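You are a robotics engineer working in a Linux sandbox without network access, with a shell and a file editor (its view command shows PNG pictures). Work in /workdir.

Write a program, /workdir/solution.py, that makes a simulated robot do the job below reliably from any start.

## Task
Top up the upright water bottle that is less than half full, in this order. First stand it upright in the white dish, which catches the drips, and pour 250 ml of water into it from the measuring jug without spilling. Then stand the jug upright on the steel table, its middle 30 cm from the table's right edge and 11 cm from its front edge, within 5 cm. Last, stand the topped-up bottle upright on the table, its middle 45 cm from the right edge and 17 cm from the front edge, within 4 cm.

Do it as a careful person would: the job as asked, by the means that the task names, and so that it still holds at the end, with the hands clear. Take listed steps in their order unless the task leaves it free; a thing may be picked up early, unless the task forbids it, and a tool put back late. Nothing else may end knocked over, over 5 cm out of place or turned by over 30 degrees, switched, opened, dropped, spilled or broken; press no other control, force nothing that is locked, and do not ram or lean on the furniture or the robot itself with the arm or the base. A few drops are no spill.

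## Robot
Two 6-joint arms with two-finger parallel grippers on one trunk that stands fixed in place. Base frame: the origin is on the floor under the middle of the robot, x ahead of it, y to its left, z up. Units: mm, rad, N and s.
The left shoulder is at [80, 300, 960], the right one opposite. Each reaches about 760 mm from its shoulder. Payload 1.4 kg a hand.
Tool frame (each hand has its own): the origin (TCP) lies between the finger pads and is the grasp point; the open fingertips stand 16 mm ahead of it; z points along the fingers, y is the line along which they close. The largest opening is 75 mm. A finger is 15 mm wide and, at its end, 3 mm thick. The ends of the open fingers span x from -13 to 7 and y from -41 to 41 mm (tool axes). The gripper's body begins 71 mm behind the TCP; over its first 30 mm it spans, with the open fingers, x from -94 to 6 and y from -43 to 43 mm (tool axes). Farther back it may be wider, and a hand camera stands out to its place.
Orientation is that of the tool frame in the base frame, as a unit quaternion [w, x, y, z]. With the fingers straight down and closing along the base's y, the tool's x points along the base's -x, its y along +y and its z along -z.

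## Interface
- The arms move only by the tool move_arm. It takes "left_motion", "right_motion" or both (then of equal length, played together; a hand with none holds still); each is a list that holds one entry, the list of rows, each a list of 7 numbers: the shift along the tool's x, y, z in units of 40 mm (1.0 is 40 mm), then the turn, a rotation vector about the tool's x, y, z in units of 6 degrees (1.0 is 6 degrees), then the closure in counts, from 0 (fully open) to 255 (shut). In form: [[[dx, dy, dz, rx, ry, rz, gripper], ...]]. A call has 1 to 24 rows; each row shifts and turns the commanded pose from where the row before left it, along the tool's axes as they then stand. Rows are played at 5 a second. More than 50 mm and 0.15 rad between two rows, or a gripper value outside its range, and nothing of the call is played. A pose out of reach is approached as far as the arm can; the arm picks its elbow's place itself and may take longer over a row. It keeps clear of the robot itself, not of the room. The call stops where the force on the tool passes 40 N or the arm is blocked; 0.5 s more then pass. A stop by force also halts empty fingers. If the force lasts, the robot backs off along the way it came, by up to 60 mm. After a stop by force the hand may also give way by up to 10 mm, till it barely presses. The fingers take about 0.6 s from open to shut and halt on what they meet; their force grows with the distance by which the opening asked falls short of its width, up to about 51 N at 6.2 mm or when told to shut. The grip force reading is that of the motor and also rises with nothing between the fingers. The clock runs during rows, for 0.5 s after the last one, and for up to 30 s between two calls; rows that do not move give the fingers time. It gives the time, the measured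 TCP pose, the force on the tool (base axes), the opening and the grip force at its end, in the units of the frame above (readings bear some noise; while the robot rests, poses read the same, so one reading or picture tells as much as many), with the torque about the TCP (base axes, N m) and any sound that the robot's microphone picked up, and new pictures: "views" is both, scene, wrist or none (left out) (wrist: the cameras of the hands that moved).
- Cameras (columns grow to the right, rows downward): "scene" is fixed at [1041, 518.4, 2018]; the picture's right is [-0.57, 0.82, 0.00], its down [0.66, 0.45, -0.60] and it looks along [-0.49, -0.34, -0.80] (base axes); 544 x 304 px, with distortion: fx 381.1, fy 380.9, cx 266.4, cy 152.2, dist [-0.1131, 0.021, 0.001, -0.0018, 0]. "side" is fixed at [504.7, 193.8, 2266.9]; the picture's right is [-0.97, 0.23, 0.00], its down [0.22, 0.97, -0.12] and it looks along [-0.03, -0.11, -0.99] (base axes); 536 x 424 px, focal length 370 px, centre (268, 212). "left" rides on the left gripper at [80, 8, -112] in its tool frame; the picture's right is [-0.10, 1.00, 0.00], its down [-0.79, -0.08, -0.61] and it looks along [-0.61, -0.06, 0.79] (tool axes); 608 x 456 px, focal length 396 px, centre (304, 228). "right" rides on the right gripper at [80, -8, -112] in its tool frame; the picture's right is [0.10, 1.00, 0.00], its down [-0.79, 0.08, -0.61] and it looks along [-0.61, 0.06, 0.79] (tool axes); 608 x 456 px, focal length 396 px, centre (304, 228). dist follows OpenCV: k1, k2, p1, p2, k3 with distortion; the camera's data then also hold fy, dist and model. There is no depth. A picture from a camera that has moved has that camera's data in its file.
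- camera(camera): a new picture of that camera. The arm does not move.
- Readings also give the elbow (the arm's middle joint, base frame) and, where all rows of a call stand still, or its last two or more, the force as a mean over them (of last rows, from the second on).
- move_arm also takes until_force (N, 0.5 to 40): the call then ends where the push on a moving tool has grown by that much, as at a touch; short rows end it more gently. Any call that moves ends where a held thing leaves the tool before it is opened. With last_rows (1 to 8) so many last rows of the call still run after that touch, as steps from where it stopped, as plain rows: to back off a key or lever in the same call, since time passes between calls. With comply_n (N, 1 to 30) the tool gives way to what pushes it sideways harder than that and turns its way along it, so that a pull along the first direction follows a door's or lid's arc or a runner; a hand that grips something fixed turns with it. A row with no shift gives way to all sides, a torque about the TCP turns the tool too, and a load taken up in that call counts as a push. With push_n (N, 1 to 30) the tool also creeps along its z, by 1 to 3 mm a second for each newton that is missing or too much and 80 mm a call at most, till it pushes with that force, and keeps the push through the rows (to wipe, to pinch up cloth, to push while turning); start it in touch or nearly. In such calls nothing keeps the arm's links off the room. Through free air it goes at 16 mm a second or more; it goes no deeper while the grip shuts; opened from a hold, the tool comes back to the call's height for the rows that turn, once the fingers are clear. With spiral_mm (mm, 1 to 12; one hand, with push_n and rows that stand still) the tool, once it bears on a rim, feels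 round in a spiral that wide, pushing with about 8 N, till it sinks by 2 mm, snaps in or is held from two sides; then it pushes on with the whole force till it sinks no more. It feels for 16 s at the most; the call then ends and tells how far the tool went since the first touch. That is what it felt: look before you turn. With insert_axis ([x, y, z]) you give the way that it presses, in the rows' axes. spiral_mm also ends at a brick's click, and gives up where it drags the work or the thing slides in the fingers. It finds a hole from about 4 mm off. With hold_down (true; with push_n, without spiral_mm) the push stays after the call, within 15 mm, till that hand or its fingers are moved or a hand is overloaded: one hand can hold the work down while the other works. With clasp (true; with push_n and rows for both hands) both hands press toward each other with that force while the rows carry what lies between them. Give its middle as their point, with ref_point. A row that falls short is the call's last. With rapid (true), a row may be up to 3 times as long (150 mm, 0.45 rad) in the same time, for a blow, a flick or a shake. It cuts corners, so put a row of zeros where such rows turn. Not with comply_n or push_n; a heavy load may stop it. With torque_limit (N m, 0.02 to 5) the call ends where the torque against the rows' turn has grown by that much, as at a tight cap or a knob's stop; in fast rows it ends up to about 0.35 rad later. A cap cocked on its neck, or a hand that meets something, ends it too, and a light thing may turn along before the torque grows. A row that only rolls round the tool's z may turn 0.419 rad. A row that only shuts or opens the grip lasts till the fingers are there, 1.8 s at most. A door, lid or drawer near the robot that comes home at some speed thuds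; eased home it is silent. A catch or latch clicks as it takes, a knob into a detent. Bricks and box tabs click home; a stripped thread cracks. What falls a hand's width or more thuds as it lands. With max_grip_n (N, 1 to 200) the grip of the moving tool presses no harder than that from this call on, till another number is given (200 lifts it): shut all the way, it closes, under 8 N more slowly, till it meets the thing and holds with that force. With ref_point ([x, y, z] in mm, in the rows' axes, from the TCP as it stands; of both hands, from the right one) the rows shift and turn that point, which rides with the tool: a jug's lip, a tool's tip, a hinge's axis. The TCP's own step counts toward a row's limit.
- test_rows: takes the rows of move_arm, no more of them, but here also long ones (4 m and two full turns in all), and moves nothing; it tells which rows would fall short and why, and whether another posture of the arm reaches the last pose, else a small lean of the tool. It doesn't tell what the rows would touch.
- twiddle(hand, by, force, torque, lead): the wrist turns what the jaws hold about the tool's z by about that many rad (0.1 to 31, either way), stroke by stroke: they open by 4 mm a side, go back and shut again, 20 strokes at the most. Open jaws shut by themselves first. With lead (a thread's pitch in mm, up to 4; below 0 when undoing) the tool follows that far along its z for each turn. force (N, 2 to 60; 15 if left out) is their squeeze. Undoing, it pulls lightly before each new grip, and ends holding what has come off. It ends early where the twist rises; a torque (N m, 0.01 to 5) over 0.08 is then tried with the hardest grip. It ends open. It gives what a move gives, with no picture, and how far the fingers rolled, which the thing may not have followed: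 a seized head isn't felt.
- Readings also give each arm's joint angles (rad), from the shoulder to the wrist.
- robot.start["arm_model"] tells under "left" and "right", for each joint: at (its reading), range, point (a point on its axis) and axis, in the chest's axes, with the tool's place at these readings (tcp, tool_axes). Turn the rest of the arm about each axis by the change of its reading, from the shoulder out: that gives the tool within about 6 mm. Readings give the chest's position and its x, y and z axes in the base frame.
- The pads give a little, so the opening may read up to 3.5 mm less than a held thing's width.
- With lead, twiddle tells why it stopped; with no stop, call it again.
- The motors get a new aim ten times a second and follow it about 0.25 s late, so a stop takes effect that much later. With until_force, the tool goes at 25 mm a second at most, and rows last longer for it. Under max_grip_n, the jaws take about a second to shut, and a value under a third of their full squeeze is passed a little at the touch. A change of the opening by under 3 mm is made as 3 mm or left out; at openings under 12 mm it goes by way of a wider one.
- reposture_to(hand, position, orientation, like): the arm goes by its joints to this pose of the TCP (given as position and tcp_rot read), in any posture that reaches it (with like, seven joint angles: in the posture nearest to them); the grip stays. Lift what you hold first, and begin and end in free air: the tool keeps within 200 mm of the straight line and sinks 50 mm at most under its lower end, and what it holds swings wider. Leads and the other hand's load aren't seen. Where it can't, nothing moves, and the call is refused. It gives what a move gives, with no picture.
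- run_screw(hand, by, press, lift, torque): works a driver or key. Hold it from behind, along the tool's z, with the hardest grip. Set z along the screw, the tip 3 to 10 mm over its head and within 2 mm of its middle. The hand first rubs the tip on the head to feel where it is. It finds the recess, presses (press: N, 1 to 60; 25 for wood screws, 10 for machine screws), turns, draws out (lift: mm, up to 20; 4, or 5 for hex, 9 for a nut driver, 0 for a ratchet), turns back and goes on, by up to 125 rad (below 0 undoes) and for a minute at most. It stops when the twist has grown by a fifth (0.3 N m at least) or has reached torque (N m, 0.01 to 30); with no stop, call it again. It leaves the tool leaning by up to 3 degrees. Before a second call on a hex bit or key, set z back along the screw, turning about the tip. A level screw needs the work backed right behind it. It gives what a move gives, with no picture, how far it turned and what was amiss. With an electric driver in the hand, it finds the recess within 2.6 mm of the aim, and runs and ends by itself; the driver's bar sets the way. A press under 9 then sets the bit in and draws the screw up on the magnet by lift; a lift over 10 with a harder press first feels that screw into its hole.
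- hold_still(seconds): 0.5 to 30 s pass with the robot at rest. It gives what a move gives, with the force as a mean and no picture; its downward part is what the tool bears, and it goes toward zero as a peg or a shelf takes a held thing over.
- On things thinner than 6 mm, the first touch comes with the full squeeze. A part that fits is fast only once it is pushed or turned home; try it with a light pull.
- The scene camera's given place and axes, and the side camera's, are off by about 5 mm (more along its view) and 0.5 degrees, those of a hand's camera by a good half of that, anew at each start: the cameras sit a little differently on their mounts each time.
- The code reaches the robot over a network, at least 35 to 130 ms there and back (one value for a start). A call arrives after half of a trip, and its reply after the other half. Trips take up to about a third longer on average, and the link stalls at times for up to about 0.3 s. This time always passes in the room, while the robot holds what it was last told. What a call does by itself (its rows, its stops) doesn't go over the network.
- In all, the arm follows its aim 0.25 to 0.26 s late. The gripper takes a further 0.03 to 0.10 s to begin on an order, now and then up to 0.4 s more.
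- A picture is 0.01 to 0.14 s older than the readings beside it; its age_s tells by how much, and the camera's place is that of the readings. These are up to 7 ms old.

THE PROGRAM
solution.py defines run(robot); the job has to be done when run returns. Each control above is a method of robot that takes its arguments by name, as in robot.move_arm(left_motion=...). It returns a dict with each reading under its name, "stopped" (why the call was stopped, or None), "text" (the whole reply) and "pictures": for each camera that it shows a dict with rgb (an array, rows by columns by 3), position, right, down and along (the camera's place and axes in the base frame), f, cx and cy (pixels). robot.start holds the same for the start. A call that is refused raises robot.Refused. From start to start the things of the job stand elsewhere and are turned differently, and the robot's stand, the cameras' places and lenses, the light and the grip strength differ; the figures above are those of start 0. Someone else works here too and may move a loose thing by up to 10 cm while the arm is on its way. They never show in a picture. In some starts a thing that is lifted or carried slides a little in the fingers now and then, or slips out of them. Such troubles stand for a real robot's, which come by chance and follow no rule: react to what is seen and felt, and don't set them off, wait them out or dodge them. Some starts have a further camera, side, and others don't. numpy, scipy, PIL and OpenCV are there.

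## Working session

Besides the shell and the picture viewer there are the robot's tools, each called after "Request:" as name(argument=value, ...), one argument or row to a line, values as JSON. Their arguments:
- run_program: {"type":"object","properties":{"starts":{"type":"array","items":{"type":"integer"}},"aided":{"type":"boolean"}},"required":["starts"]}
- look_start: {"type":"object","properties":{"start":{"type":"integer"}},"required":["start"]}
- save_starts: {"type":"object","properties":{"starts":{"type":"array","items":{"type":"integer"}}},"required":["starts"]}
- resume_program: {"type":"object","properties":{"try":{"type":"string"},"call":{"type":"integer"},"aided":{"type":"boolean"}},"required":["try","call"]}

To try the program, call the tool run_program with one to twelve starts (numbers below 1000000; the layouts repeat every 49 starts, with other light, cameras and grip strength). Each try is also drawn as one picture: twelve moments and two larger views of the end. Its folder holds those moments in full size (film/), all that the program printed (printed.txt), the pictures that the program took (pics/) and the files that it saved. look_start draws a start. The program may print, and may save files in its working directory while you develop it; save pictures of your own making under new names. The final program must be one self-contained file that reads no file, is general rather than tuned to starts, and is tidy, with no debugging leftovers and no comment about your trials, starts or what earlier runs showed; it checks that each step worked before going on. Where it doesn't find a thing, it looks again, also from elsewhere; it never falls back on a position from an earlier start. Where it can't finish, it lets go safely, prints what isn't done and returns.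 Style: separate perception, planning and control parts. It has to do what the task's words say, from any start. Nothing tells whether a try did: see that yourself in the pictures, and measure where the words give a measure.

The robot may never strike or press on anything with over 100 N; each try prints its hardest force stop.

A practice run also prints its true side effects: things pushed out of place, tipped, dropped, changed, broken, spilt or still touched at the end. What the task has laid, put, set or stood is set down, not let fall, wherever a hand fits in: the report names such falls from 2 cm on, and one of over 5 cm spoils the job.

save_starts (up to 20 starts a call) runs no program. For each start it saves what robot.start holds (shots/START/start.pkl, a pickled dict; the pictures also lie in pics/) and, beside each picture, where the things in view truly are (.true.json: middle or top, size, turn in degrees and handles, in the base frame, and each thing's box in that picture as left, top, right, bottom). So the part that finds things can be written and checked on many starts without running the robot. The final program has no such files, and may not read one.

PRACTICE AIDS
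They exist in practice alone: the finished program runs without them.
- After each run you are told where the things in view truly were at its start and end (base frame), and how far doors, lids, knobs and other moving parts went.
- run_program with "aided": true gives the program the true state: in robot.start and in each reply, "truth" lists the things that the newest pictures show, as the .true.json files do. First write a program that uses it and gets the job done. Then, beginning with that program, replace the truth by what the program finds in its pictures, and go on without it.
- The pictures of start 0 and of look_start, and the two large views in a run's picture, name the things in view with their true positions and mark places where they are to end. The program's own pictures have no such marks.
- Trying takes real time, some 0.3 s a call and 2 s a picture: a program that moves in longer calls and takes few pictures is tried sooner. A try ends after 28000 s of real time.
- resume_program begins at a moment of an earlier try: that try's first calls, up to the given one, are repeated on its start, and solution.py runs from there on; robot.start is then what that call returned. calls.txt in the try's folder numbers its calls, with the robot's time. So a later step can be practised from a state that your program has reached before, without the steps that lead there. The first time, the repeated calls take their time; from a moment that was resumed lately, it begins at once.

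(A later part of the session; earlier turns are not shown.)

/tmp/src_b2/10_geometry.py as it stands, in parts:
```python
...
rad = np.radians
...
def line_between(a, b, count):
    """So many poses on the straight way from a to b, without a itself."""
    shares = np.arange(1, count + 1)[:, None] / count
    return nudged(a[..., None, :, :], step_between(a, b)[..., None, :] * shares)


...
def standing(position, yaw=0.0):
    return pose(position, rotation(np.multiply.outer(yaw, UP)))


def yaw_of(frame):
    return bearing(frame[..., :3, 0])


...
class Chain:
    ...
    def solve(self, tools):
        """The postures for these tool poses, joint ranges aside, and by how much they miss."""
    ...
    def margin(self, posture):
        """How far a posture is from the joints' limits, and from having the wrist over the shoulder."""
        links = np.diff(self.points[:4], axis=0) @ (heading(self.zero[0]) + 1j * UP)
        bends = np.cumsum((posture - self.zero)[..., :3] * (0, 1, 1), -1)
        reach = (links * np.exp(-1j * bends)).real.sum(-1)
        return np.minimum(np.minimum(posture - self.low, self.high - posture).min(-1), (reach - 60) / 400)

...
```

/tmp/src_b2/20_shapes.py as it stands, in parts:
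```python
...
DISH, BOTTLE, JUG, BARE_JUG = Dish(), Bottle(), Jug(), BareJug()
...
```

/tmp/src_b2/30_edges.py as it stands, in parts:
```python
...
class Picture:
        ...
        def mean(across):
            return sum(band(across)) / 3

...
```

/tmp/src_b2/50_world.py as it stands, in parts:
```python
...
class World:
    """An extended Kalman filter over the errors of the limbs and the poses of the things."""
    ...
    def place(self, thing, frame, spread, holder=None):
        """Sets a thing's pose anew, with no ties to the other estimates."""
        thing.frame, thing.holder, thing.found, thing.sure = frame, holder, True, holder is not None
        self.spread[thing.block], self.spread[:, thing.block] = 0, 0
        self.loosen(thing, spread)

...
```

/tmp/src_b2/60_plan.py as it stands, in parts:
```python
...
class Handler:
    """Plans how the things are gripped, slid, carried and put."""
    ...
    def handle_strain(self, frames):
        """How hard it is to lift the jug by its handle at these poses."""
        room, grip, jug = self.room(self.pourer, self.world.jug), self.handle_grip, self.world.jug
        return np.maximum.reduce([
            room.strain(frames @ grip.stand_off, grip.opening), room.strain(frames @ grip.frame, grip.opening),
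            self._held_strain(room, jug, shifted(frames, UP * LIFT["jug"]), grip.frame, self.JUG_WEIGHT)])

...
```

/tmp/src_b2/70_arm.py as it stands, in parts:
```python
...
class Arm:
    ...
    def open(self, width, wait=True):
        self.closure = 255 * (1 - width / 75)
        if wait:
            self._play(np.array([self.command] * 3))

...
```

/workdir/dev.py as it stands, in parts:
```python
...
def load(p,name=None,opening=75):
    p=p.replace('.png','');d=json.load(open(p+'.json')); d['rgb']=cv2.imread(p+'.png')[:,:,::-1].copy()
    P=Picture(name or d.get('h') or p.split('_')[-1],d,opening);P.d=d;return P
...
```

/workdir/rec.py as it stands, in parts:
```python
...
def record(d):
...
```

View /workdir/v/a.png

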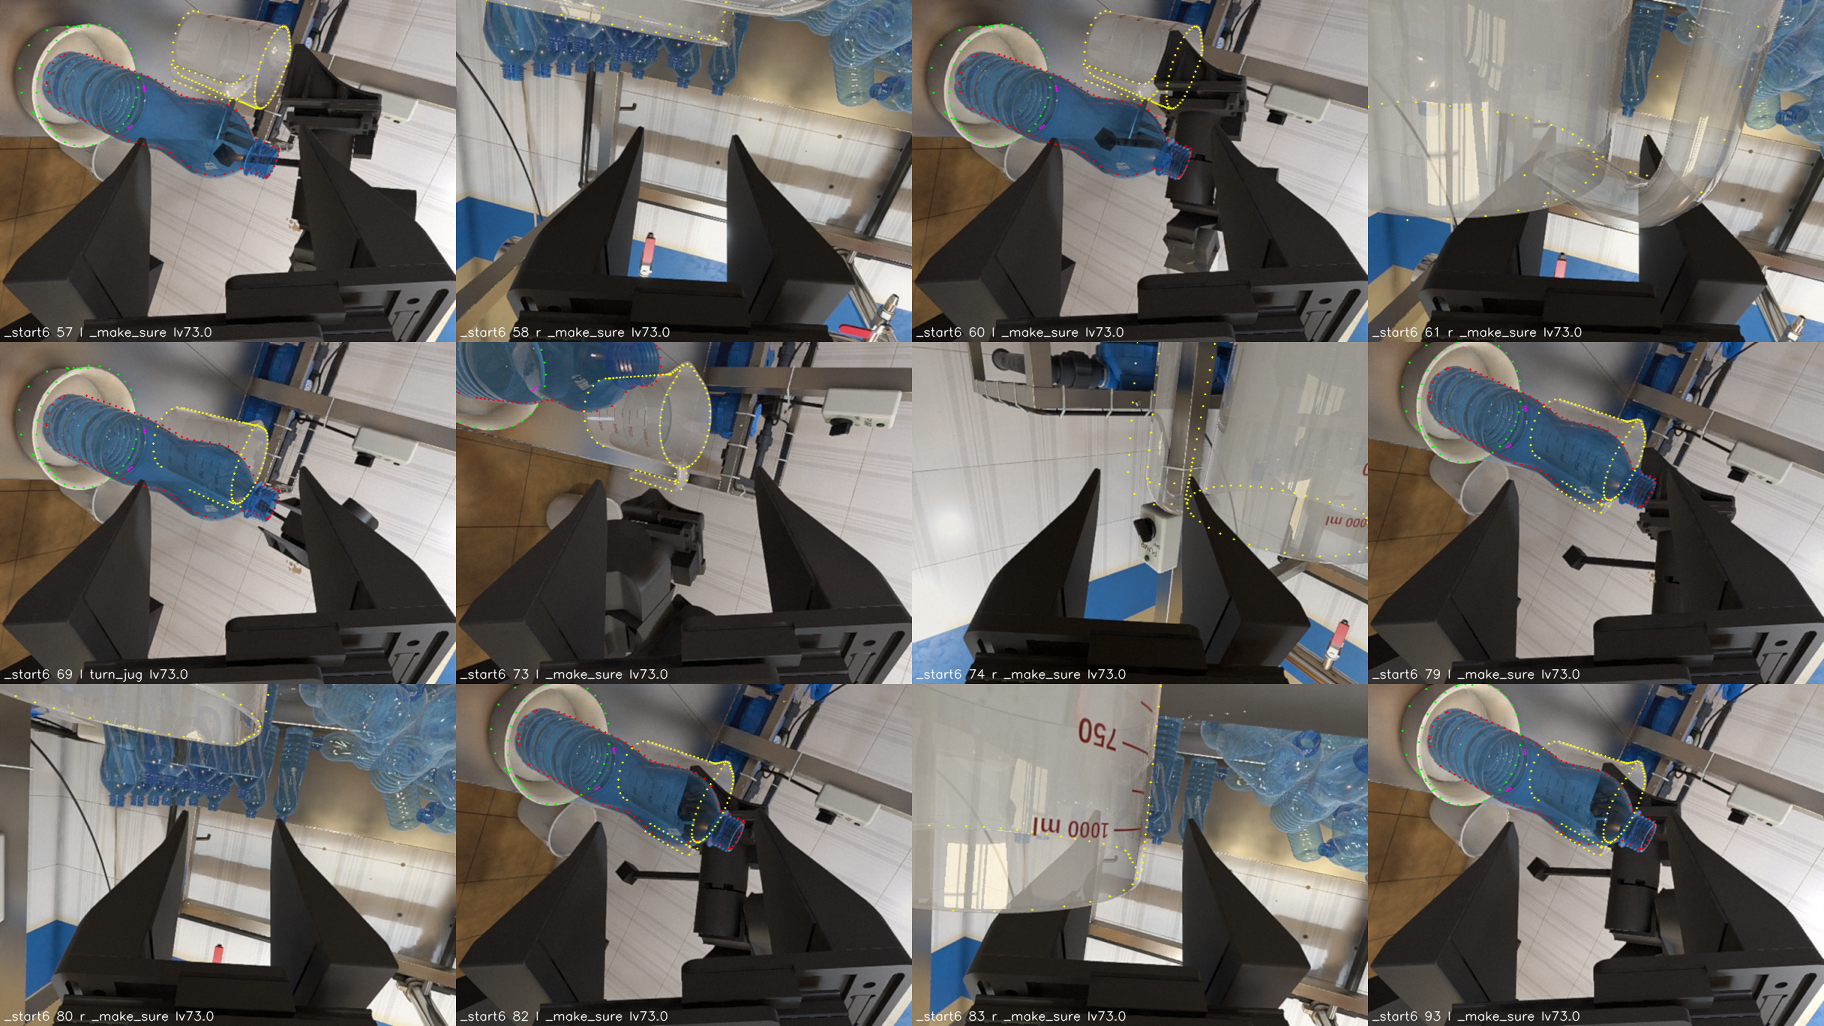

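```bash
cd /workdir; export OMP_NUM_THREADS=1 OPENBLAS_NUM_THREADS=1; cat > t54.py <<'E'
from rec import *
R=record('runs/019_start6');w=World(R['start']);E=R['est'][73]
for t in [w.table,*w.loose]:w.place(t,E['poses'][t.name],np.eye(6));t.sure=True
w.jug.shape=JUG;h=Handler(w)
print('yaws',[round(np.degrees(yaw_of(R['est'][n]['poses']['jug']))) for n in (61,69,73)])
ys=np.arange(0,181,10)
for spot in (w.jug.spot,(670,-214,890),(540,-150,890),(620,-330,890),(700,-100,890)):
    F=standing(spot,rad(ys));print(np.round(spot),' '.join(f'{y}:{s:.1f}' for y,s in zip(ys,h.handle_strain(F))))
l=h.pourer
for y in (25,39):
    F=standing(w.jug.spot,rad(y));q,m=l.solve(line_between(F@h.handle_grip.stand_off,F@h.handle_grip.frame,4));print(y,np.degrees(q).round(),m.round(1),l.chain.margin(q).round(2))
print(np.degrees(l.chain.low),np.degrees(l.chain.high))
E
timeout 200 python3 t54.py; cat mock2.py
```

```text
yaws [-57, 39, 27]
[ 592. -206.  890.] 0:10.0 10:10.0 20:10.0 30:9.0 40:0.0 50:0.0 60:0.0 70:0.0 80:0.0 90:0.0 100:0.0 110:0.0 120:0.0 130:0.0 140:0.5 150:3.7 160:10.0 170:10.0 180:10.0
[ 670 -214  890] 0:10.0 10:10.0 20:10.0 30:4.1 40:0.0 50:0.0 60:0.0 70:0.0 80:0.0 90:0.0 100:0.0 110:0.2 120:1.4 130:5.8 140:10.0 150:10.0 160:10.0 170:10.0 180:10.0
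[ 540 -150  890] 0:10.0 10:10.0 20:10.0 30:10.0 40:2.7 50:0.0 60:0.0 70:0.0 80:0.0 90:0.0 100:0.0 110:0.0 120:0.0 130:0.0 140:0.0 150:0.0 160:0.0 170:4.1 180:10.0
[ 620 -330  890] 0:10.0 10:10.0 20:1.1 30:0.0 40:0.0 50:0.0 60:0.2 70:0.8 80:2.0 90:3.4 100:6.9 110:9.0 120:10.0 130:10.0 140:10.0 150:10.0 160:10.0 170:10.0 180:10.0
[ 700 -100  890] 0:10.0 10:10.0 20:10.0 30:10.0 40:10.0 50:2.0 60:0.2 70:0.0 80:0.0 90:0.0 100:0.0 110:0.0 120:0.0 130:4.4 140:10.0 150:10.0 160:10.0 170:10.0 180:10.0
25 [[  33.   39.   99. -101.  198.  -48.]
 [  31.   41.   98. -109.  197.  -54.]
 [  28.   47.   57.   98.  165.  117.]
 [  26.   44.   64.   87.  165.  108.]] [0. 0. 0. 0.] [-0.35 -0.36 -0.18  0.03]
39 [[ 30.  22.  94.  41. 165.  71.]
 [ 27.  21.  98.  29. 164.  62.]
 [ 25.  21. 101.  19. 162.  54.]
 [ 22.  21. 103.  11. 161.  47.]] [0. 0. 0. 0.] [0.23 0.25 0.27 0.3 ]
[-148.    -88.     25.21  -88.      2.   -118.  ] [173. 118. 175.  88. 178. 118.]
"offline mock: soft arms, grasping, dish drag, pouring, crude renderer"
from dev import *
import traceback,io,contextlib
class Obj:
    def __init__(s,name,shape,frame): s.name,s.shape,s.frame,s.holder,s.rel,s.mode=name,shape,frame,None,None,None
class Mock:
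    class Refused(Exception): pass
    def __init__(s,n,nudge=False,slide=False,slip=False,save=None):
        s.rng=np.random.default_rng(n);s.start=pickle.load(open(f'/workdir/shots/{n%49}/start.pkl','rb'));T=truths(n)
        s.L={h:Limb(h,s.start,None) for h in HANDS};s.cmd={};s.closure={h:0. for h in HANDS};s.clock=0.;s.calls=0;s.pics=0;s.save=save
        for h,l in s.L.items():
            l.error=l.error+np.linalg.cholesky(Limb.SPREAD)@s.rng.normal(size=24)*.9;s.cmd[h]=l.posture.copy()
        s.table=T['table'];s.dish,s.bottle,s.jug=Obj('dish',DISH,T['dish']),Obj('bottle',BOTTLE,T['bottle']),Obj('jug',JUG,T['jug'])
        s.things=[s.dish,s.bottle,s.jug];s.home=origin(s.dish.frame).copy()
        s.vj=s.rng.uniform(480,700);s.vb=s.vb0=BOTTLE.volume(74);s.air=[];s.spill=0;s.flow=0;s.cpu=time.process_time();s.cpusum=0
        s.notes={};s.nudge=s.rng.uniform(3,60) if nudge else None;s.slide=slide;s.slip=s.rng.uniform(1,25) if slip else None;s.heldtime=0
        s.bias=s.rng.normal(size=3)*.004
        s.bg=cv2.resize(s.rng.uniform(70,120,(12,16,1)).astype(np.float32).repeat(3,2),(608,456),interpolation=cv2.INTER_CUBIC)
        s.noise=s.rng.normal(size=(500,650,3)).astype(np.float32)*2.5
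    def note(s,k,v,worse=max):
        old=s.notes.get(k);s.notes[k]=(round(float(v),1),round(s.clock)) if old is None or worse(old[0],v)!=old[0] else old
    def weight(s,o): return {'dish':0,'jug':1.7+s.vj*WATER_WEIGHT,'bottle':.25+s.vb*WATER_WEIGHT}[o.name]
    def floor(s,o): return 894 if o is s.bottle and apart(origin(o.frame),origin(s.dish.frame))<40 else 890
    def held(s,h): return next((o for o in s.things if o.holder==h),None)
    def step(s,dt):
        s.clock+=dt
        for h,l in s.L.items():
            o=s.held(h);fr=np.array([.006,.008,.008,.02,.02,.02])
            def at(w):
                q=l.posture
                for _ in range(2):
                    want=s.cmd[h]-w*l.chain.sag(q,l.centre);q=np.clip(l.posture,want-fr,want+fr)
                return q
            if o is None or o.mode=='rim':
                l.weight=0;l.posture=at(min(s.weight(o)*.2,1.5) if o else 0)
                if o:
                    F=l.tool()@o.rel;p=apply(F,o.pt);F=standing((0,0,890),yaw_of(F));o.frame=shifted(F,(p-apply(F,o.pt))*(1,1,0));s.note('rim z err',abs(p[2]-890-o.pt[2]))
            else:
                c=Handler.CENTRES[o.name]+((25*tilt_of(o.frame),0,0) if o is s.jug else 0);l.centre=apply(o.rel,c);W=s.weight(o)
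                def low(w):
                    l.weight=w;F=l.tool(at(w))@o.rel;return F[2,3]-s.floor(o)
                w=W
                if low(W)<0:
                    a,b=-60,W
                    for _ in range(12):
                        w=(a+b)/2
                        if low(w)<0:b=w
                        else:a=w
                    s.note('press '+o.name,-w)
                l.weight=w;l.posture=at(w);o.frame=l.tool()@o.rel
                if w==W:
                    s.heldtime+=dt
                    if s.slide and s.rng.random()<dt/12:
                        o.rel=nudged(o.rel,np.linalg.cholesky(Thing.slide(type('x',(),{'frame':o.rel}),1.5)+1e-9*np.eye(6))@s.rng.normal(size=6));print(f'   [slide {o.name} {s.clock:.0f}]')
                    if s.slip and s.heldtime>s.slip and o.frame[2,3]<960 and (o is s.jug or not 40<apart(origin(o.frame),origin(s.dish.frame))<95):
                        s.slip=None;print(f'   [slip {o.name} {s.clock:.0f}]');s.release(o);l.opening=0
            # fingers
            want=75*(1-s.closure[h]/255);o=s.held(h)
            if o and want>l.opening+1:s.release(o);o=None
            if not o:
                l.opening=float(np.clip(want,l.opening-90*dt,l.opening+125*dt))
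                if want<5:s.grasp(h)
        b,d=origin(s.bottle.frame),origin(s.dish.frame)
        if b[2]<930:
            g=apart(b,d)
            if 22<g<50: s.dish.frame=shifted(s.dish.frame,unit((b-d)*(1,1,0))*(g-22));s.note('dish pulled',g-22)
            elif 50<=g<88: s.note('HIT bottle-dish',min(g-50,88-g))
        for o in s.things[1:]:
            for p in s.things:
                if p is not o and not(o is s.bottle and p is s.dish):
                    g=p.shape.distance(apply(inverse(p.frame)@o.frame,JUG.wall[:,::6].reshape(-1,3) if o is s.jug else o.shape.skin)).min()+(3 if o.frame[2,3]>1000 or p.frame[2,3]>1000 else 0)
                    if g<0:s.note(f'HIT {o.name}-{p.name}',-g)
        bl={h:l.balls() for h,l in s.L.items()};s.near=[h for h,l in s.L.items() if l.opening<45]
        for h,B in bl.items():
            for p in s.things:
                g=(p.shape.distance(apply(inverse(p.frame),B.centres))-B.radii)[6 if p is s.dish and h in s.near else 0 if p is s.dish else 6:].min()
                if g<0:s.note(f'HIT {h}-{p.name}',-g)
            bx=Room.FURNITURE+origin(s.table);e=B.centres[:,None];g=(box_distance(np.maximum(bx[:,0]-e,e-bx[:,1]))-B.radii[:,None]).min(0)
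            if g.min()<0:s.note(f'HIT {h}-box{np.argmin(g)}',-g.min())
        g=(pair_distances(bl['left'].centres,bl['right'].centres)-bl['right'].radii-bl['left'].radii[:,None]).min()
        if g<0:s.note('HIT arms',-g)
        # water
        F=s.jug.frame;head=max(s.vj-JUG.capacity(tilt_of(F))-15,0);s.flow=17*(head/60)**2;out=min(s.flow*dt,head);s.vj-=out
        if out>.01:
            hit=apply(F,JUG.LIP)+heading(yaw_of(F))*(1+s.flow*.2);m=apply(s.bottle.frame,BOTTLE.MOUTH);off=apart(hit,m)
            s.note('stream off',off);s.note('flow',s.flow);s.note('lip low',hit[2]-m[2],min);s.note('lip high',hit[2]-m[2])
            share=np.clip((13.5-off)/6,0,1);s.air.append((s.clock+.25,out*share));s.spill+=out*(1-share)
        s.vb+=sum(v for t,v in s.air if t<=s.clock);s.air=[a for a in s.air if a[0]>s.clock]
        if s.nudge and s.clock>s.nudge:
            o=s.things[s.rng.integers(3)];F=shifted(o.frame,heading(s.rng.uniform(0,7))*s.rng.uniform(40,100));rel=origin(F)-origin(s.table)
            free=all(p is o or apart(origin(F),origin(p.frame))>150 and apart(origin(o.frame),origin(p.frame))>40 for p in s.things) and 60<rel[0]<230 and rel[1]>170
            free=free and all((o.shape.distance(apply(inverse(G),B.centres))-B.radii).min()>30 for B in bl.values() for G in (F,o.frame))
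            if free and not o.holder:
                o.frame=F;s.nudge=None;print(f'   [nudge {o.name} {s.clock:.0f}]')
                if o is s.dish:s.home=origin(F).copy()
    def grasp(s,h):
        l=s.L[h];T=l.tool();rim=[p for p in JUG.rim[0]-UP*5]
        for o,mode,pts,w in [(s.bottle,'neck',np.outer(np.arange(214,233,2),UP),24),(s.jug,'bar',JUG.bar[0],10),(s.jug,'rim',np.array(rim),7),(s.dish,'rim',circle(57,33,80)[0],5)]:
            if l.opening>w:continue
            P=apply(inverse(T)@o.frame,pts);ok=(np.abs(P[:,0]+3)<10)&(P[:,2]<(12 if mode!='neck' else 8))&(P[:,2]>-30)&(np.abs(P[:,1])<(36 if mode=='neck' else 18))
            if ok.any() and not o.holder and l.opening>w-20:
                k=np.argmin(np.where(ok,norm(P*(1,.1,.3)),1e9));s.note('grasp off '+mode,abs(P[k,1]))
                o.rel=shifted(inverse(T)@o.frame,(0,-P[k,1],0));o.holder,o.mode,o.pt=h,mode,pts[k];l.opening=w;l.centre=apply(o.rel,Handler.CENTRES[o.name])
                if mode!='neck':
                    want=bearing(pts[k])+np.pi if mode=='rim' else rad(-3.9);turn=wrap(2*(bearing(T[:3,1])-yaw_of(o.frame)-want))/2
                    s.note('swing '+o.name,abs(np.degrees(turn)));p=apply(T@o.rel,pts[k]);o.rel=inverse(T)@standing(p,turn)@shifted(T@o.rel,-p)
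                if mode=='bar':o.rel=pose(axes=rotation((rad(s.rng.normal()*.5),0,rad(s.rng.normal()*2))))@o.rel
                return
    def release(s,o):
        s.note('fall '+o.name,o.frame[2,3]-s.floor(o));s.note('tilt at release',np.degrees(tilt_of(o.frame)))
        o.frame=standing((*origin(o.frame)[:2],s.floor(o)),yaw_of(o.frame));o.holder=None
    def begin(s):
        dt=time.process_time()-s.cpu;s.cpusum+=dt;s.calls+=1
        assert s.calls<1500
        for _ in range(int(np.ceil((dt+.09)/.4))):s.step((dt+.09)/np.ceil((dt+.09)/.4))
    def reply(s,stopped=None):
        r={'clock':s.clock,'stopped':stopped,'text':''}
        for h,l in s.L.items():
            r[h+'_joint angles']=np.insert(l.posture,2,0).tolist();r[h+'_gripper_width']=l.opening;r[h+'_force']=[0,0,0];r[h+'_finger_force']=25*bool(s.held(h))
        s.cpu=time.process_time();return r
    def ik(s,h,T):
        c=s.L[h].chain;q=s.cmd[h].copy()
        for _ in range(12):
            tool,points,axes=c.forward(q);st=step_between(tool,T);e=np.r_[tool[:3,:3]@st[:3],200*tool[:3,:3]@st[3:]]
            if norm(e)<.01:break
            J=np.concatenate([np.cross(axes,origin(tool)-points),200*axes],-1);q=q+np.linalg.solve(J@J.T+4*np.eye(6),J@e)
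        if norm(e)>3 or c.margin(q)<-.01:s.note('short '+h,max(norm(e),-c.margin(q)*300))
        s.note('sing '+h,abs(np.sin(q[4])),min);s.note('wristrad '+h,apart(points[3],points[0]),min)
        return np.clip(q,c.low-.2,c.high)
    def move_arm(s,max_grip_n=None,views=None,**kw):
        s.begin()
        for h in HANDS:
            for row in kw.get(h+'_motion',[[]])[0]:
                row=np.array(row);assert len(kw[h+'_motion'][0])<=24 and 0<=row[6]<=255
                if norm(row[:3])*40>50 or norm(row[3:6])*rad(6)>.15:print('REFUSED',row);raise s.Refused('row too long')
                s.cmd[h]=s.ik(h,nudged(s.L[h].chain.forward(s.cmd[h])[0],row[:6]*np.repeat([40,rad(6)],3)));s.closure[h]=row[6];s.step(.2)
        s.step(.25);s.step(.25)
        for h,l in s.L.items():s.note('lead at rows',norm(origin(l.chain.forward(s.cmd[h])[0])-origin(l.chain.forward(l.posture)[0])))
        return s.reply()
    def reposture_to(s,hand,position,orientation,like):
        s.begin();a=s.cmd[hand];b=np.array(like)[Chain.JOINTS]
        for k in (.33,.67,1,1):s.cmd[hand]=a+(b-a)*k;s.step(.2)
        return s.reply()
    def camera(s,camera):
        s.begin();s.pics+=1;l=s.L[camera];d=dict(s.start['pictures'][camera]);d['rgb']=s.render(l)
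        F=l.chain.forward(l.posture)[0]@l.mount;d.update(position=origin(F),right=F[:3,0],down=F[:3,1],along=F[:3,2])
        if s.save:cv2.imwrite(f'{s.save}/{s.pics:03d}_{camera}.png',d['rgb'][:,:,::-1])
        s.cpu=time.process_time();return {'pictures':{camera:d}}
    def render(s,l):
        C=inverse(l.camera());im=s.bg.copy();P=l.lens
        def px(F,p):
            c=apply(C@F,np.array(p,float));return np.int32(np.clip(P.pixels(c[c[:,2]>25]),-3000,3000)*8)
        def mask(polys,hull=True):
            m=np.zeros((456,608),np.uint8)
            for p in polys:
                if len(p)>2:cv2.fillPoly(m,[cv2.convexHull(p) if hull else p],255,cv2.LINE_AA,3)
            return cv2.erode(m,np.ones((2,2)))//2+cv2.erode(m,np.ones((2,2)),anchor=(0,0))//2
        def blend(m,col,a=1.):
            x,y,w,h=cv2.boundingRect(m);k=m[y:y+h,x:x+w,None]*np.float32(a/255);v=im[y:y+h,x:x+w];v+=(np.float32(col)-v)*k
        def line(p,col,closed=False):
            m=np.zeros((456,608),np.uint8);cv2.polylines(m,[p],closed,255,1,cv2.LINE_AA,3);blend(m,col)
        blend(mask([px(s.table,lattice(np.linspace(0,600,20),np.linspace(0,1300,30)))]),(125,122,120))
        for pts,_,k in TABLE.lines[:2]:line(px(s.table,pts),(230,230,225))
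        eye=origin(l.camera());order=sorted(s.things,key=lambda o:-apart(origin(o.frame),eye)-(50 if o is s.dish else 0))
        for o in order:
            F=o.frame
            if o is s.dish:
                blend(mask([px(F,np.r_[circle(50.7,0,40)[0],circle(58.5,38,40)[0]])]),(160,156,140));blend(mask([px(F,circle(61.2,40,60)[0])]),(225,220,200))
            elif o is s.bottle:
                S=np.r_[BOTTLE.samples[:-1:2],[(12.6,232.5)]];rings=[circle(r,z,24)[0] for r,z in S]
                blend(mask([px(F,np.r_[a,b]) for a,b in zip(rings,rings[1:])]),(30,70,125),.85)
                lv=BOTTLE.level(s.vb)+s.rng.normal()*min(s.flow/8,2);zs=np.linspace(3,lv,14);rings=[circle(BOTTLE.radius_at(z)-1.5,z,24)[0] for z in zs]
                blend(mask([px(F,np.r_[a,b]) for a,b in zip(rings,rings[1:])]),(58,100,140),.9)
                if apart(origin(F),origin(s.dish.frame))<40:
                    a=bearing(apply(inverse(s.dish.frame),eye))+np.linspace(-1,1,20)
                    blend(mask([px(s.dish.frame,np.r_[heading(a)*50.7,heading(a[::-1])*58.5+UP*38])],False),(160,156,140))
            else:
                W=JUG.wall[:,::4];rings=[circle(50.6,1.7,60)[0],W[8],W[16],W[19],W[22],JUG.rim[0]]
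                blend(mask([px(F,np.r_[a,b]) for a,b in zip(rings,rings[1:])]),(185,185,178),.33);line(px(F,JUG.rim[0]),(200,200,195),True)
                e=apply(inverse(F),eye);p,_,r=JUG.bar_sides(e);vis=~JUG.covers(e,p,0)
                blend(mask([px(F,[p[k]+r[k],p[k]-r[k],p[k+1]+r[k+1],p[k+1]-r[k+1]]) for k in range(len(p)-1) if vis[k]]),(195,195,188),.55)
        o=next(x for x in s.L.values() if x is not l);B=o.balls();c=apply(C,B.centres);m=np.zeros((456,608),np.uint8)
        near=min(norm(origin(t.frame)-eye) for t in s.things)
        for p,r in zip(c,B.radii):
            if p[2]>r and norm(p)<near+60:cv2.circle(m,tuple(int(v) for v in np.clip(P.pixels(p),-3000,3000)),int(.7*r*P.focal[0]/p[2]),255,-1)
        blend(m,(45,45,45));blend(cv2.erode(np.uint8(~P._clear_pixels(l.opening))*255,np.ones((15,15))),(40,40,40))
        a,b=s.rng.integers(40,size=2);return np.uint8(np.clip(im+s.noise[a:a+456,b:b+608],0,255))
    def result(s):
        t=origin(s.table);j=apart(apply(s.jug.frame,(-14.7,0,0)),t+JUG_GOAL);j2=apart(origin(s.jug.frame),t+JUG_GOAL);b=apart(origin(s.bottle.frame),t+BOTTLE_GOAL);d=apart(origin(s.dish.frame),s.home)
        ok=max(j,j2)<50 and b<40 and d<50 and abs(s.vb-s.vb0-250)<25 and s.spill<5 and not any(o.holder for o in s.things)
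        return f"{'OK  ' if ok else 'FAIL'} in {s.vb-s.vb0:.0f} spill {s.spill:.0f} jug {j:.0f}/{j2:.0f} bottle {b:.0f} dish {d:.0f}/{np.degrees(yaw_of(s.dish.frame)):.0f} t {s.clock:.0f} cpu {s.cpusum:.0f} calls {s.calls} pics {s.pics}"
def trace(cls,names,M):
    for n in names:
        f=cls.__dict__[n];f=getattr(f,'orig',f)
        def g(self,*a,_f=f,_n=n,**k):
            print(f'  {M.clock:6.1f} {_n}');return _f(self,*a,**k)
        g.orig=f;g.__name__=n;setattr(cls,n,g)
if __name__=='__main__':
    opts={a:True for a in sys.argv[1:] if a in('nudge','slide','slip')};V='-v' in sys.argv
    for n in [int(a) for a in sys.argv[1:] if a.isdigit()]:
        if 'save' in sys.argv:os.system('rm -rf /tmp/mp;mkdir -p /tmp/mp');opts['save']='/tmp/mp'
        M=Mock(n,**opts);t=time.time()
        if V:
            trace(Job,'find_table find_things stand_bottle_in_dish stand_bottle_on_table move_dish turn_jug take_jug pour stand_jug'.split(),M);trace(Pour,['_stream','_pause'],M)
        try:run(M)
        except Exception:traceback.print_exc(limit=-5,file=sys.stdout)
        print(n,M.result(),f'({time.time()-t:.0f}s)');print('    ',' '.join(f'{k}={v[0]}@{v[1]}' for k,v in M.notes.items() if V or k.startswith(('HIT','short','stream')) or k.startswith(('fall','press','grasp')) and v[0]>6),flush=True)
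```

```bash
cd /workdir; export OMP_NUM_THREADS=1 OPENBLAS_NUM_THREADS=1; cat > x.py <<'E'
from dev import *
D=pickle.load(open('/tmp/t46.pkl','rb'));LEV=np.arange(12.,212.)
def steps(x,w=4,c=.12):return np.clip(cv2.filter2D(np.ascontiguousarray(x,np.float32),-1,np.r_[np.ones(w),0,-np.ones(w)][:,None]/w,borderType=cv2.BORDER_REPLICATE),-c,c).mean(1)/c
for d,e in D.items():
    S=e['S'];rg=S@np.array([.5,.5,0]);lv=e['old'][0];out=[]
    for k in range(len(S)):
        v=(.4*steps(rg[k,0])+.6*steps(rg[k,0]-rg[0,0]));ok=(LEV>=lv-5)&(LEV<196)
        u=np.where(ok,v-np.clip((LEV-lv-10)/60,0,.25),-9);b=np.argmax(u)
        far=np.where(ok&(LEV>lv+18),v,-9);
        if u[b]>.35:lv=LEV[b]
        out.append(f'{lv:.0f}({u[b]*10:.0f},{far.max()*10:.0f}@{LEV[far.argmax()]:.0f})')
    print(d,' '.join(out))
E
timeout 200 python3 x.py; cat ed.py build.sh wd.py t28.py; sed -n 1,200p dev.py | grep -n "def truths" -A16
```

```text
019_start28 73(2,2@162) 73(2,2@162) 73(2,2@162) 73(3,2@162) 73(3,3@161) 73(4,3@161) 73(3,2@161) 73(3,2@161) 73(3,2@161) 73(3,2@161) 73(3,2@162) 73(3,2@162) 73(3,2@161) 73(4,3@161) 76(6,2@175) 71(4,2@113) 81(5,3@91) 86(8,3@176) 90(7,2@176) 92(5,3@142) 100(7,2@188) 106(8,3@143) 108(6,2@126) 111(8,2@176) 119(6,3@177) 126(8,2@177) 133(9,2@154) 140(8,3@158) 143(6,1@177) 153(7,1@177) 157(8,1@179) 162(4,2@178) 165(7,2@186) 165(7,1@187)
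019_start35 73(3,1@167) 73(2,1@167) 73(2,2@166) 73(2,2@166) 73(2,2@165) 73(3,2@165) 73(3,2@165) 73(3,2@165) 73(3,2@165) 73(3,2@165) 73(3,2@164) 70(4,2@164) 70(4,2@164) 69(4,3@164) 74(6,1@164) 74(5,2@142) 76(7,2@141) 84(7,2@153) 88(7,2@141) 92(8,3@152) 97(8,2@141) 101(9,3@141) 106(8,3@141) 108(7,3@152) 115(7,3@140) 124(8,3@140) 128(8,3@163) 138(9,3@163) 142(9,2@163) 150(7,2@162) 152(7,-1@172) 161(9,-0@172) 163(9,-1@195) 166(7,-1@195) 170(7,-1@195) 171(8,1@190) 171(8,0@190)
019_start14 74(3,2@163) 74(3,2@163) 73(4,1@165) 73(4,2@130) 71(4,2@165) 72(4,2@164) 72(4,2@165) 72(4,3@165) 72(3,2@165) 73(4,3@165) 81(4,3@165) 81(3,3@165) 81(3,3@166) 76(8,3@166) 76(7,3@166) 76(5,2@171) 83(8,2@166) 87(8,2@171) 92(8,3@145) 94(10,2@145) 96(8,2@167) 103(7,2@144) 107(8,2@125) 113(9,2@166) 118(8,2@155) 127(8,2@166) 131(6,3@166) 137(8,2@156) 144(8,2@156) 149(8,2@166) 157(8,1@179) 165(6,1@181) 168(8,1@194) 170(9,1@194) 174(6,1@194) 175(8,1@194) 175(7,1@194)
019_start5 74(3,2@135) 74(3,2@135) 74(3,2@134) 71(5,2@134) 71(6,2@136) 70(6,2@136) 70(7,2@135) 70(6,2@136) 70(7,2@135) 70(7,2@136) 70(7,2@136) 70(7,2@136) 70(7,2@172) 70(7,2@133) 69(7,2@172) 69(6,3@172) 77(7,3@132) 80(8,3@132) 86(7,3@105) 90(9,3@133) 95(6,3@132) 98(7,2@133) 102(8,3@133) 109(7,3@132) 115(8,3@132) 117(9,1@151) 125(7,2@151) 132(8,2@151) 138(9,3@151) 150(6,2@190) 151(9,2@191) 153(9,1@171) 163(7,1@172) 163(9,1@190) 170(7,1@189) 172(6,1@189) 174(6,0@191) 175(6,-2@193)
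019_start50 73(3,1@156) 73(3,2@156) 73(3,2@156) 73(3,2@157) 73(3,2@131) 73(3,2@156) 73(3,2@156) 73(3,2@131) 73(3,1@153) 73(3,2@133) 73(3,2@132) 73(3,2@132) 73(3,2@132) 73(3,2@147) 76(5,2@153) 79(4,2@133) 82(5,2@131) 85(9,2@131) 88(7,3@157) 95(7,1@131) 101(7,2@134) 102(6,2@132) 106(8,3@186) 113(6,3@186) 120(6,3@186) 127(8,3@186) 132(6,3@186) 138(8,3@187) 144(9,3@186) 151(7,2@187) 158(9,2@187) 162(7,2@187) 166(9,2@186) 173(5,2@186) 171(7,-1@195) 171(7,-2@195)
019_start21 73(3,2@130) 73(2,2@128) 73(3,2@177) 73(3,2@176) 73(3,2@130) 72(4,2@176) 72(4,2@176) 72(4,2@130) 72(4,2@130) 72(4,2@129) 72(4,2@128) 72(4,2@129) 72(4,2@130) 72(4,2@129) 72(4,2@128) 71(5,2@132) 71(3,2@130) 81(4,2@121) 83(8,3@127) 84(7,3@128) 93(8,2@119) 97(7,3@129) 100(8,3@133) 106(6,2@130) 110(7,3@130) 115(7,3@129) 122(6,2@176) 128(7,2@176) 131(8,3@175) 136(8,2@175) 146(7,2@175) 151(7,2@175) 147(7,2@176) 164(7,7@166) 168(9,-1@185) 172(8,-1@187) 175(9,-2@193) 176(9,-2@194) 176(9,-2@195)
019_start23 73(3,1@148) 73(3,2@148) 73(3,1@148) 73(3,2@146) 73(3,2@146) 72(4,2@145) 72(3,1@147) 72(3,2@148) 72(3,2@148) 73(4,1@146) 73(4,2@146) 73(4,2@146) 73(4,2@146) 73(4,2@146) 76(7,2@147) 77(5,2@123) 80(5,2@151) 82(7,2@132) 87(6,2@140) 93(8,2@132) 97(9,2@132) 104(7,2@122) 106(9,3@132) 111(10,2@132) 116(8,2@132) 124(7,3@155) 131(10,1@156) 137(9,1@155) 143(9,2@156) 150(8,1@167) 154(9,1@195) 159(10,2@195) 166(7,1@195) 169(8,2@195) 170(7,1@195) 174(6,0@195) 174(6,0@194)
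017_start1 73(3,2@155) 73(2,2@154) 73(2,2@154) 73(3,2@156) 73(3,2@155) 73(3,3@156) 73(3,3@155) 73(3,2@156) 73(2,2@156) 74(6,2@155) 75(7,2@156) 77(9,3@156) 83(9,2@161) 91(9,3@176) 98(9,4@174) 101(9,4@174) 105(8,4@174) 112(8,3@148) 119(8,3@133) 127(9,3@157) 133(9,3@157) 141(10,2@157) 147(8,2@174) 156(9,4@175) 162(8,4@175) 166(8,-0@182) 172(6,-1@185) 171(9,-2@195)
def sub(p,a,b,n=1):
    p=p if p.startswith('/') else '/workdir/'+p
    s=open(p).read();assert a in s,(p,a);open(p,'w').write(s.replace(a,b,n))
def cut(p,a,b,new):
    "replace from the start of a up to the start of b (None: the end)"
    p=p if p.startswith('/') else '/workdir/'+p
    s=open(p).read();i=s.index(a);j=len(s) if b is None else s.index(b,i+1);open(p,'w').write(s[:i]+new+s[j:])
#!/bin/bash
# ./build.sh [extra dev files]  -> solution.py ; with no args the final file
cd /workdir
if [ $# -eq 0 ]; then cat src/*.py > solution.py; else cat wd.py src/*.py "$@" > solution.py; fi
python3 -m py_compile solution.py && wc -l solution.py
import signal
def _timeout(*_): raise SystemExit('watchdog')
signal.signal(signal.SIGALRM,_timeout); signal.alarm(4200)
from mock2 import *
M=Mock(int(sys.argv[1]));os.makedirs('/tmp/mock',exist_ok=True);os.chdir('/tmp/mock')
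exec(open('/workdir/devlog.py').read());run(M);print(M.result())
18:def truths(s):
19-    T={}
20-    for f in glob.glob(f'/workdir/shots/{s%49}/pics/*.true.json'):
21-        for th in json.load(open(f))['things']: T[th['name']]=th
22-    j=T['measuring jug'];y=rad(j['yaw']+180);c=np.array(j['centre'])+14.7*heading(y)
23-    if 'filling table apron' in T: a=np.array(T['filling table apron']['top'][:2])
24-    else: a=np.array(T['pump switch']['centre'][:2])+[-49,639]
25-    return dict(jug=standing((c[0],c[1],890),y),bottle=standing((*T['part-filled water bottle']["centre"][:2],890)),dish=standing((*T["dish"]["top"][:2],890)),table=standing((a[0]-110,a[1]-650,890)))
26-def adj(T):
27-    R=T[:3,:3];p=T[:3,3];S=np.array([[0,-p[2],p[1]],[p[2],0,-p[0]],[-p[1],p[0],0]]);return np.block([[R,S@R],[np.zeros((3,3)),R]])
28-def plot(x,ys,lo,hi,txt='',marks=(),size=(400,190),cols=((0,0,255),(0,160,0),(255,0,0),(0,0,0),(200,0,200))):
29-    im=np.full((size[1],size[0],3),255,np.uint8);X=lambda v:(np.asarray(v)-x[0])/(x[-1]-x[0])*(size[0]-1);Y=lambda v:(hi-np.clip(v,lo,hi))/(hi-lo)*(size[1]-1)
30-    cv2.line(im,(0,int(Y(0))),(size[0],int(Y(0))),(180,180,180))
31-    for m in marks: cv2.line(im,(int(X(m)),0),(int(X(m)),size[1]),(0,200,220))
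32-    for y,c in zip(ys,cols): cv2.polylines(im,[np.int32(np.c_[X(x),Y(y)])],False,c,1,cv2.LINE_AA)
33-    cv2.rectangle(im,(0,0),(size[0]-1,size[1]-1),(0,0,0));cv2.putText(im,txt,(5,15),0,.45,(0,0,0),1,cv2.LINE_AA);return im
```

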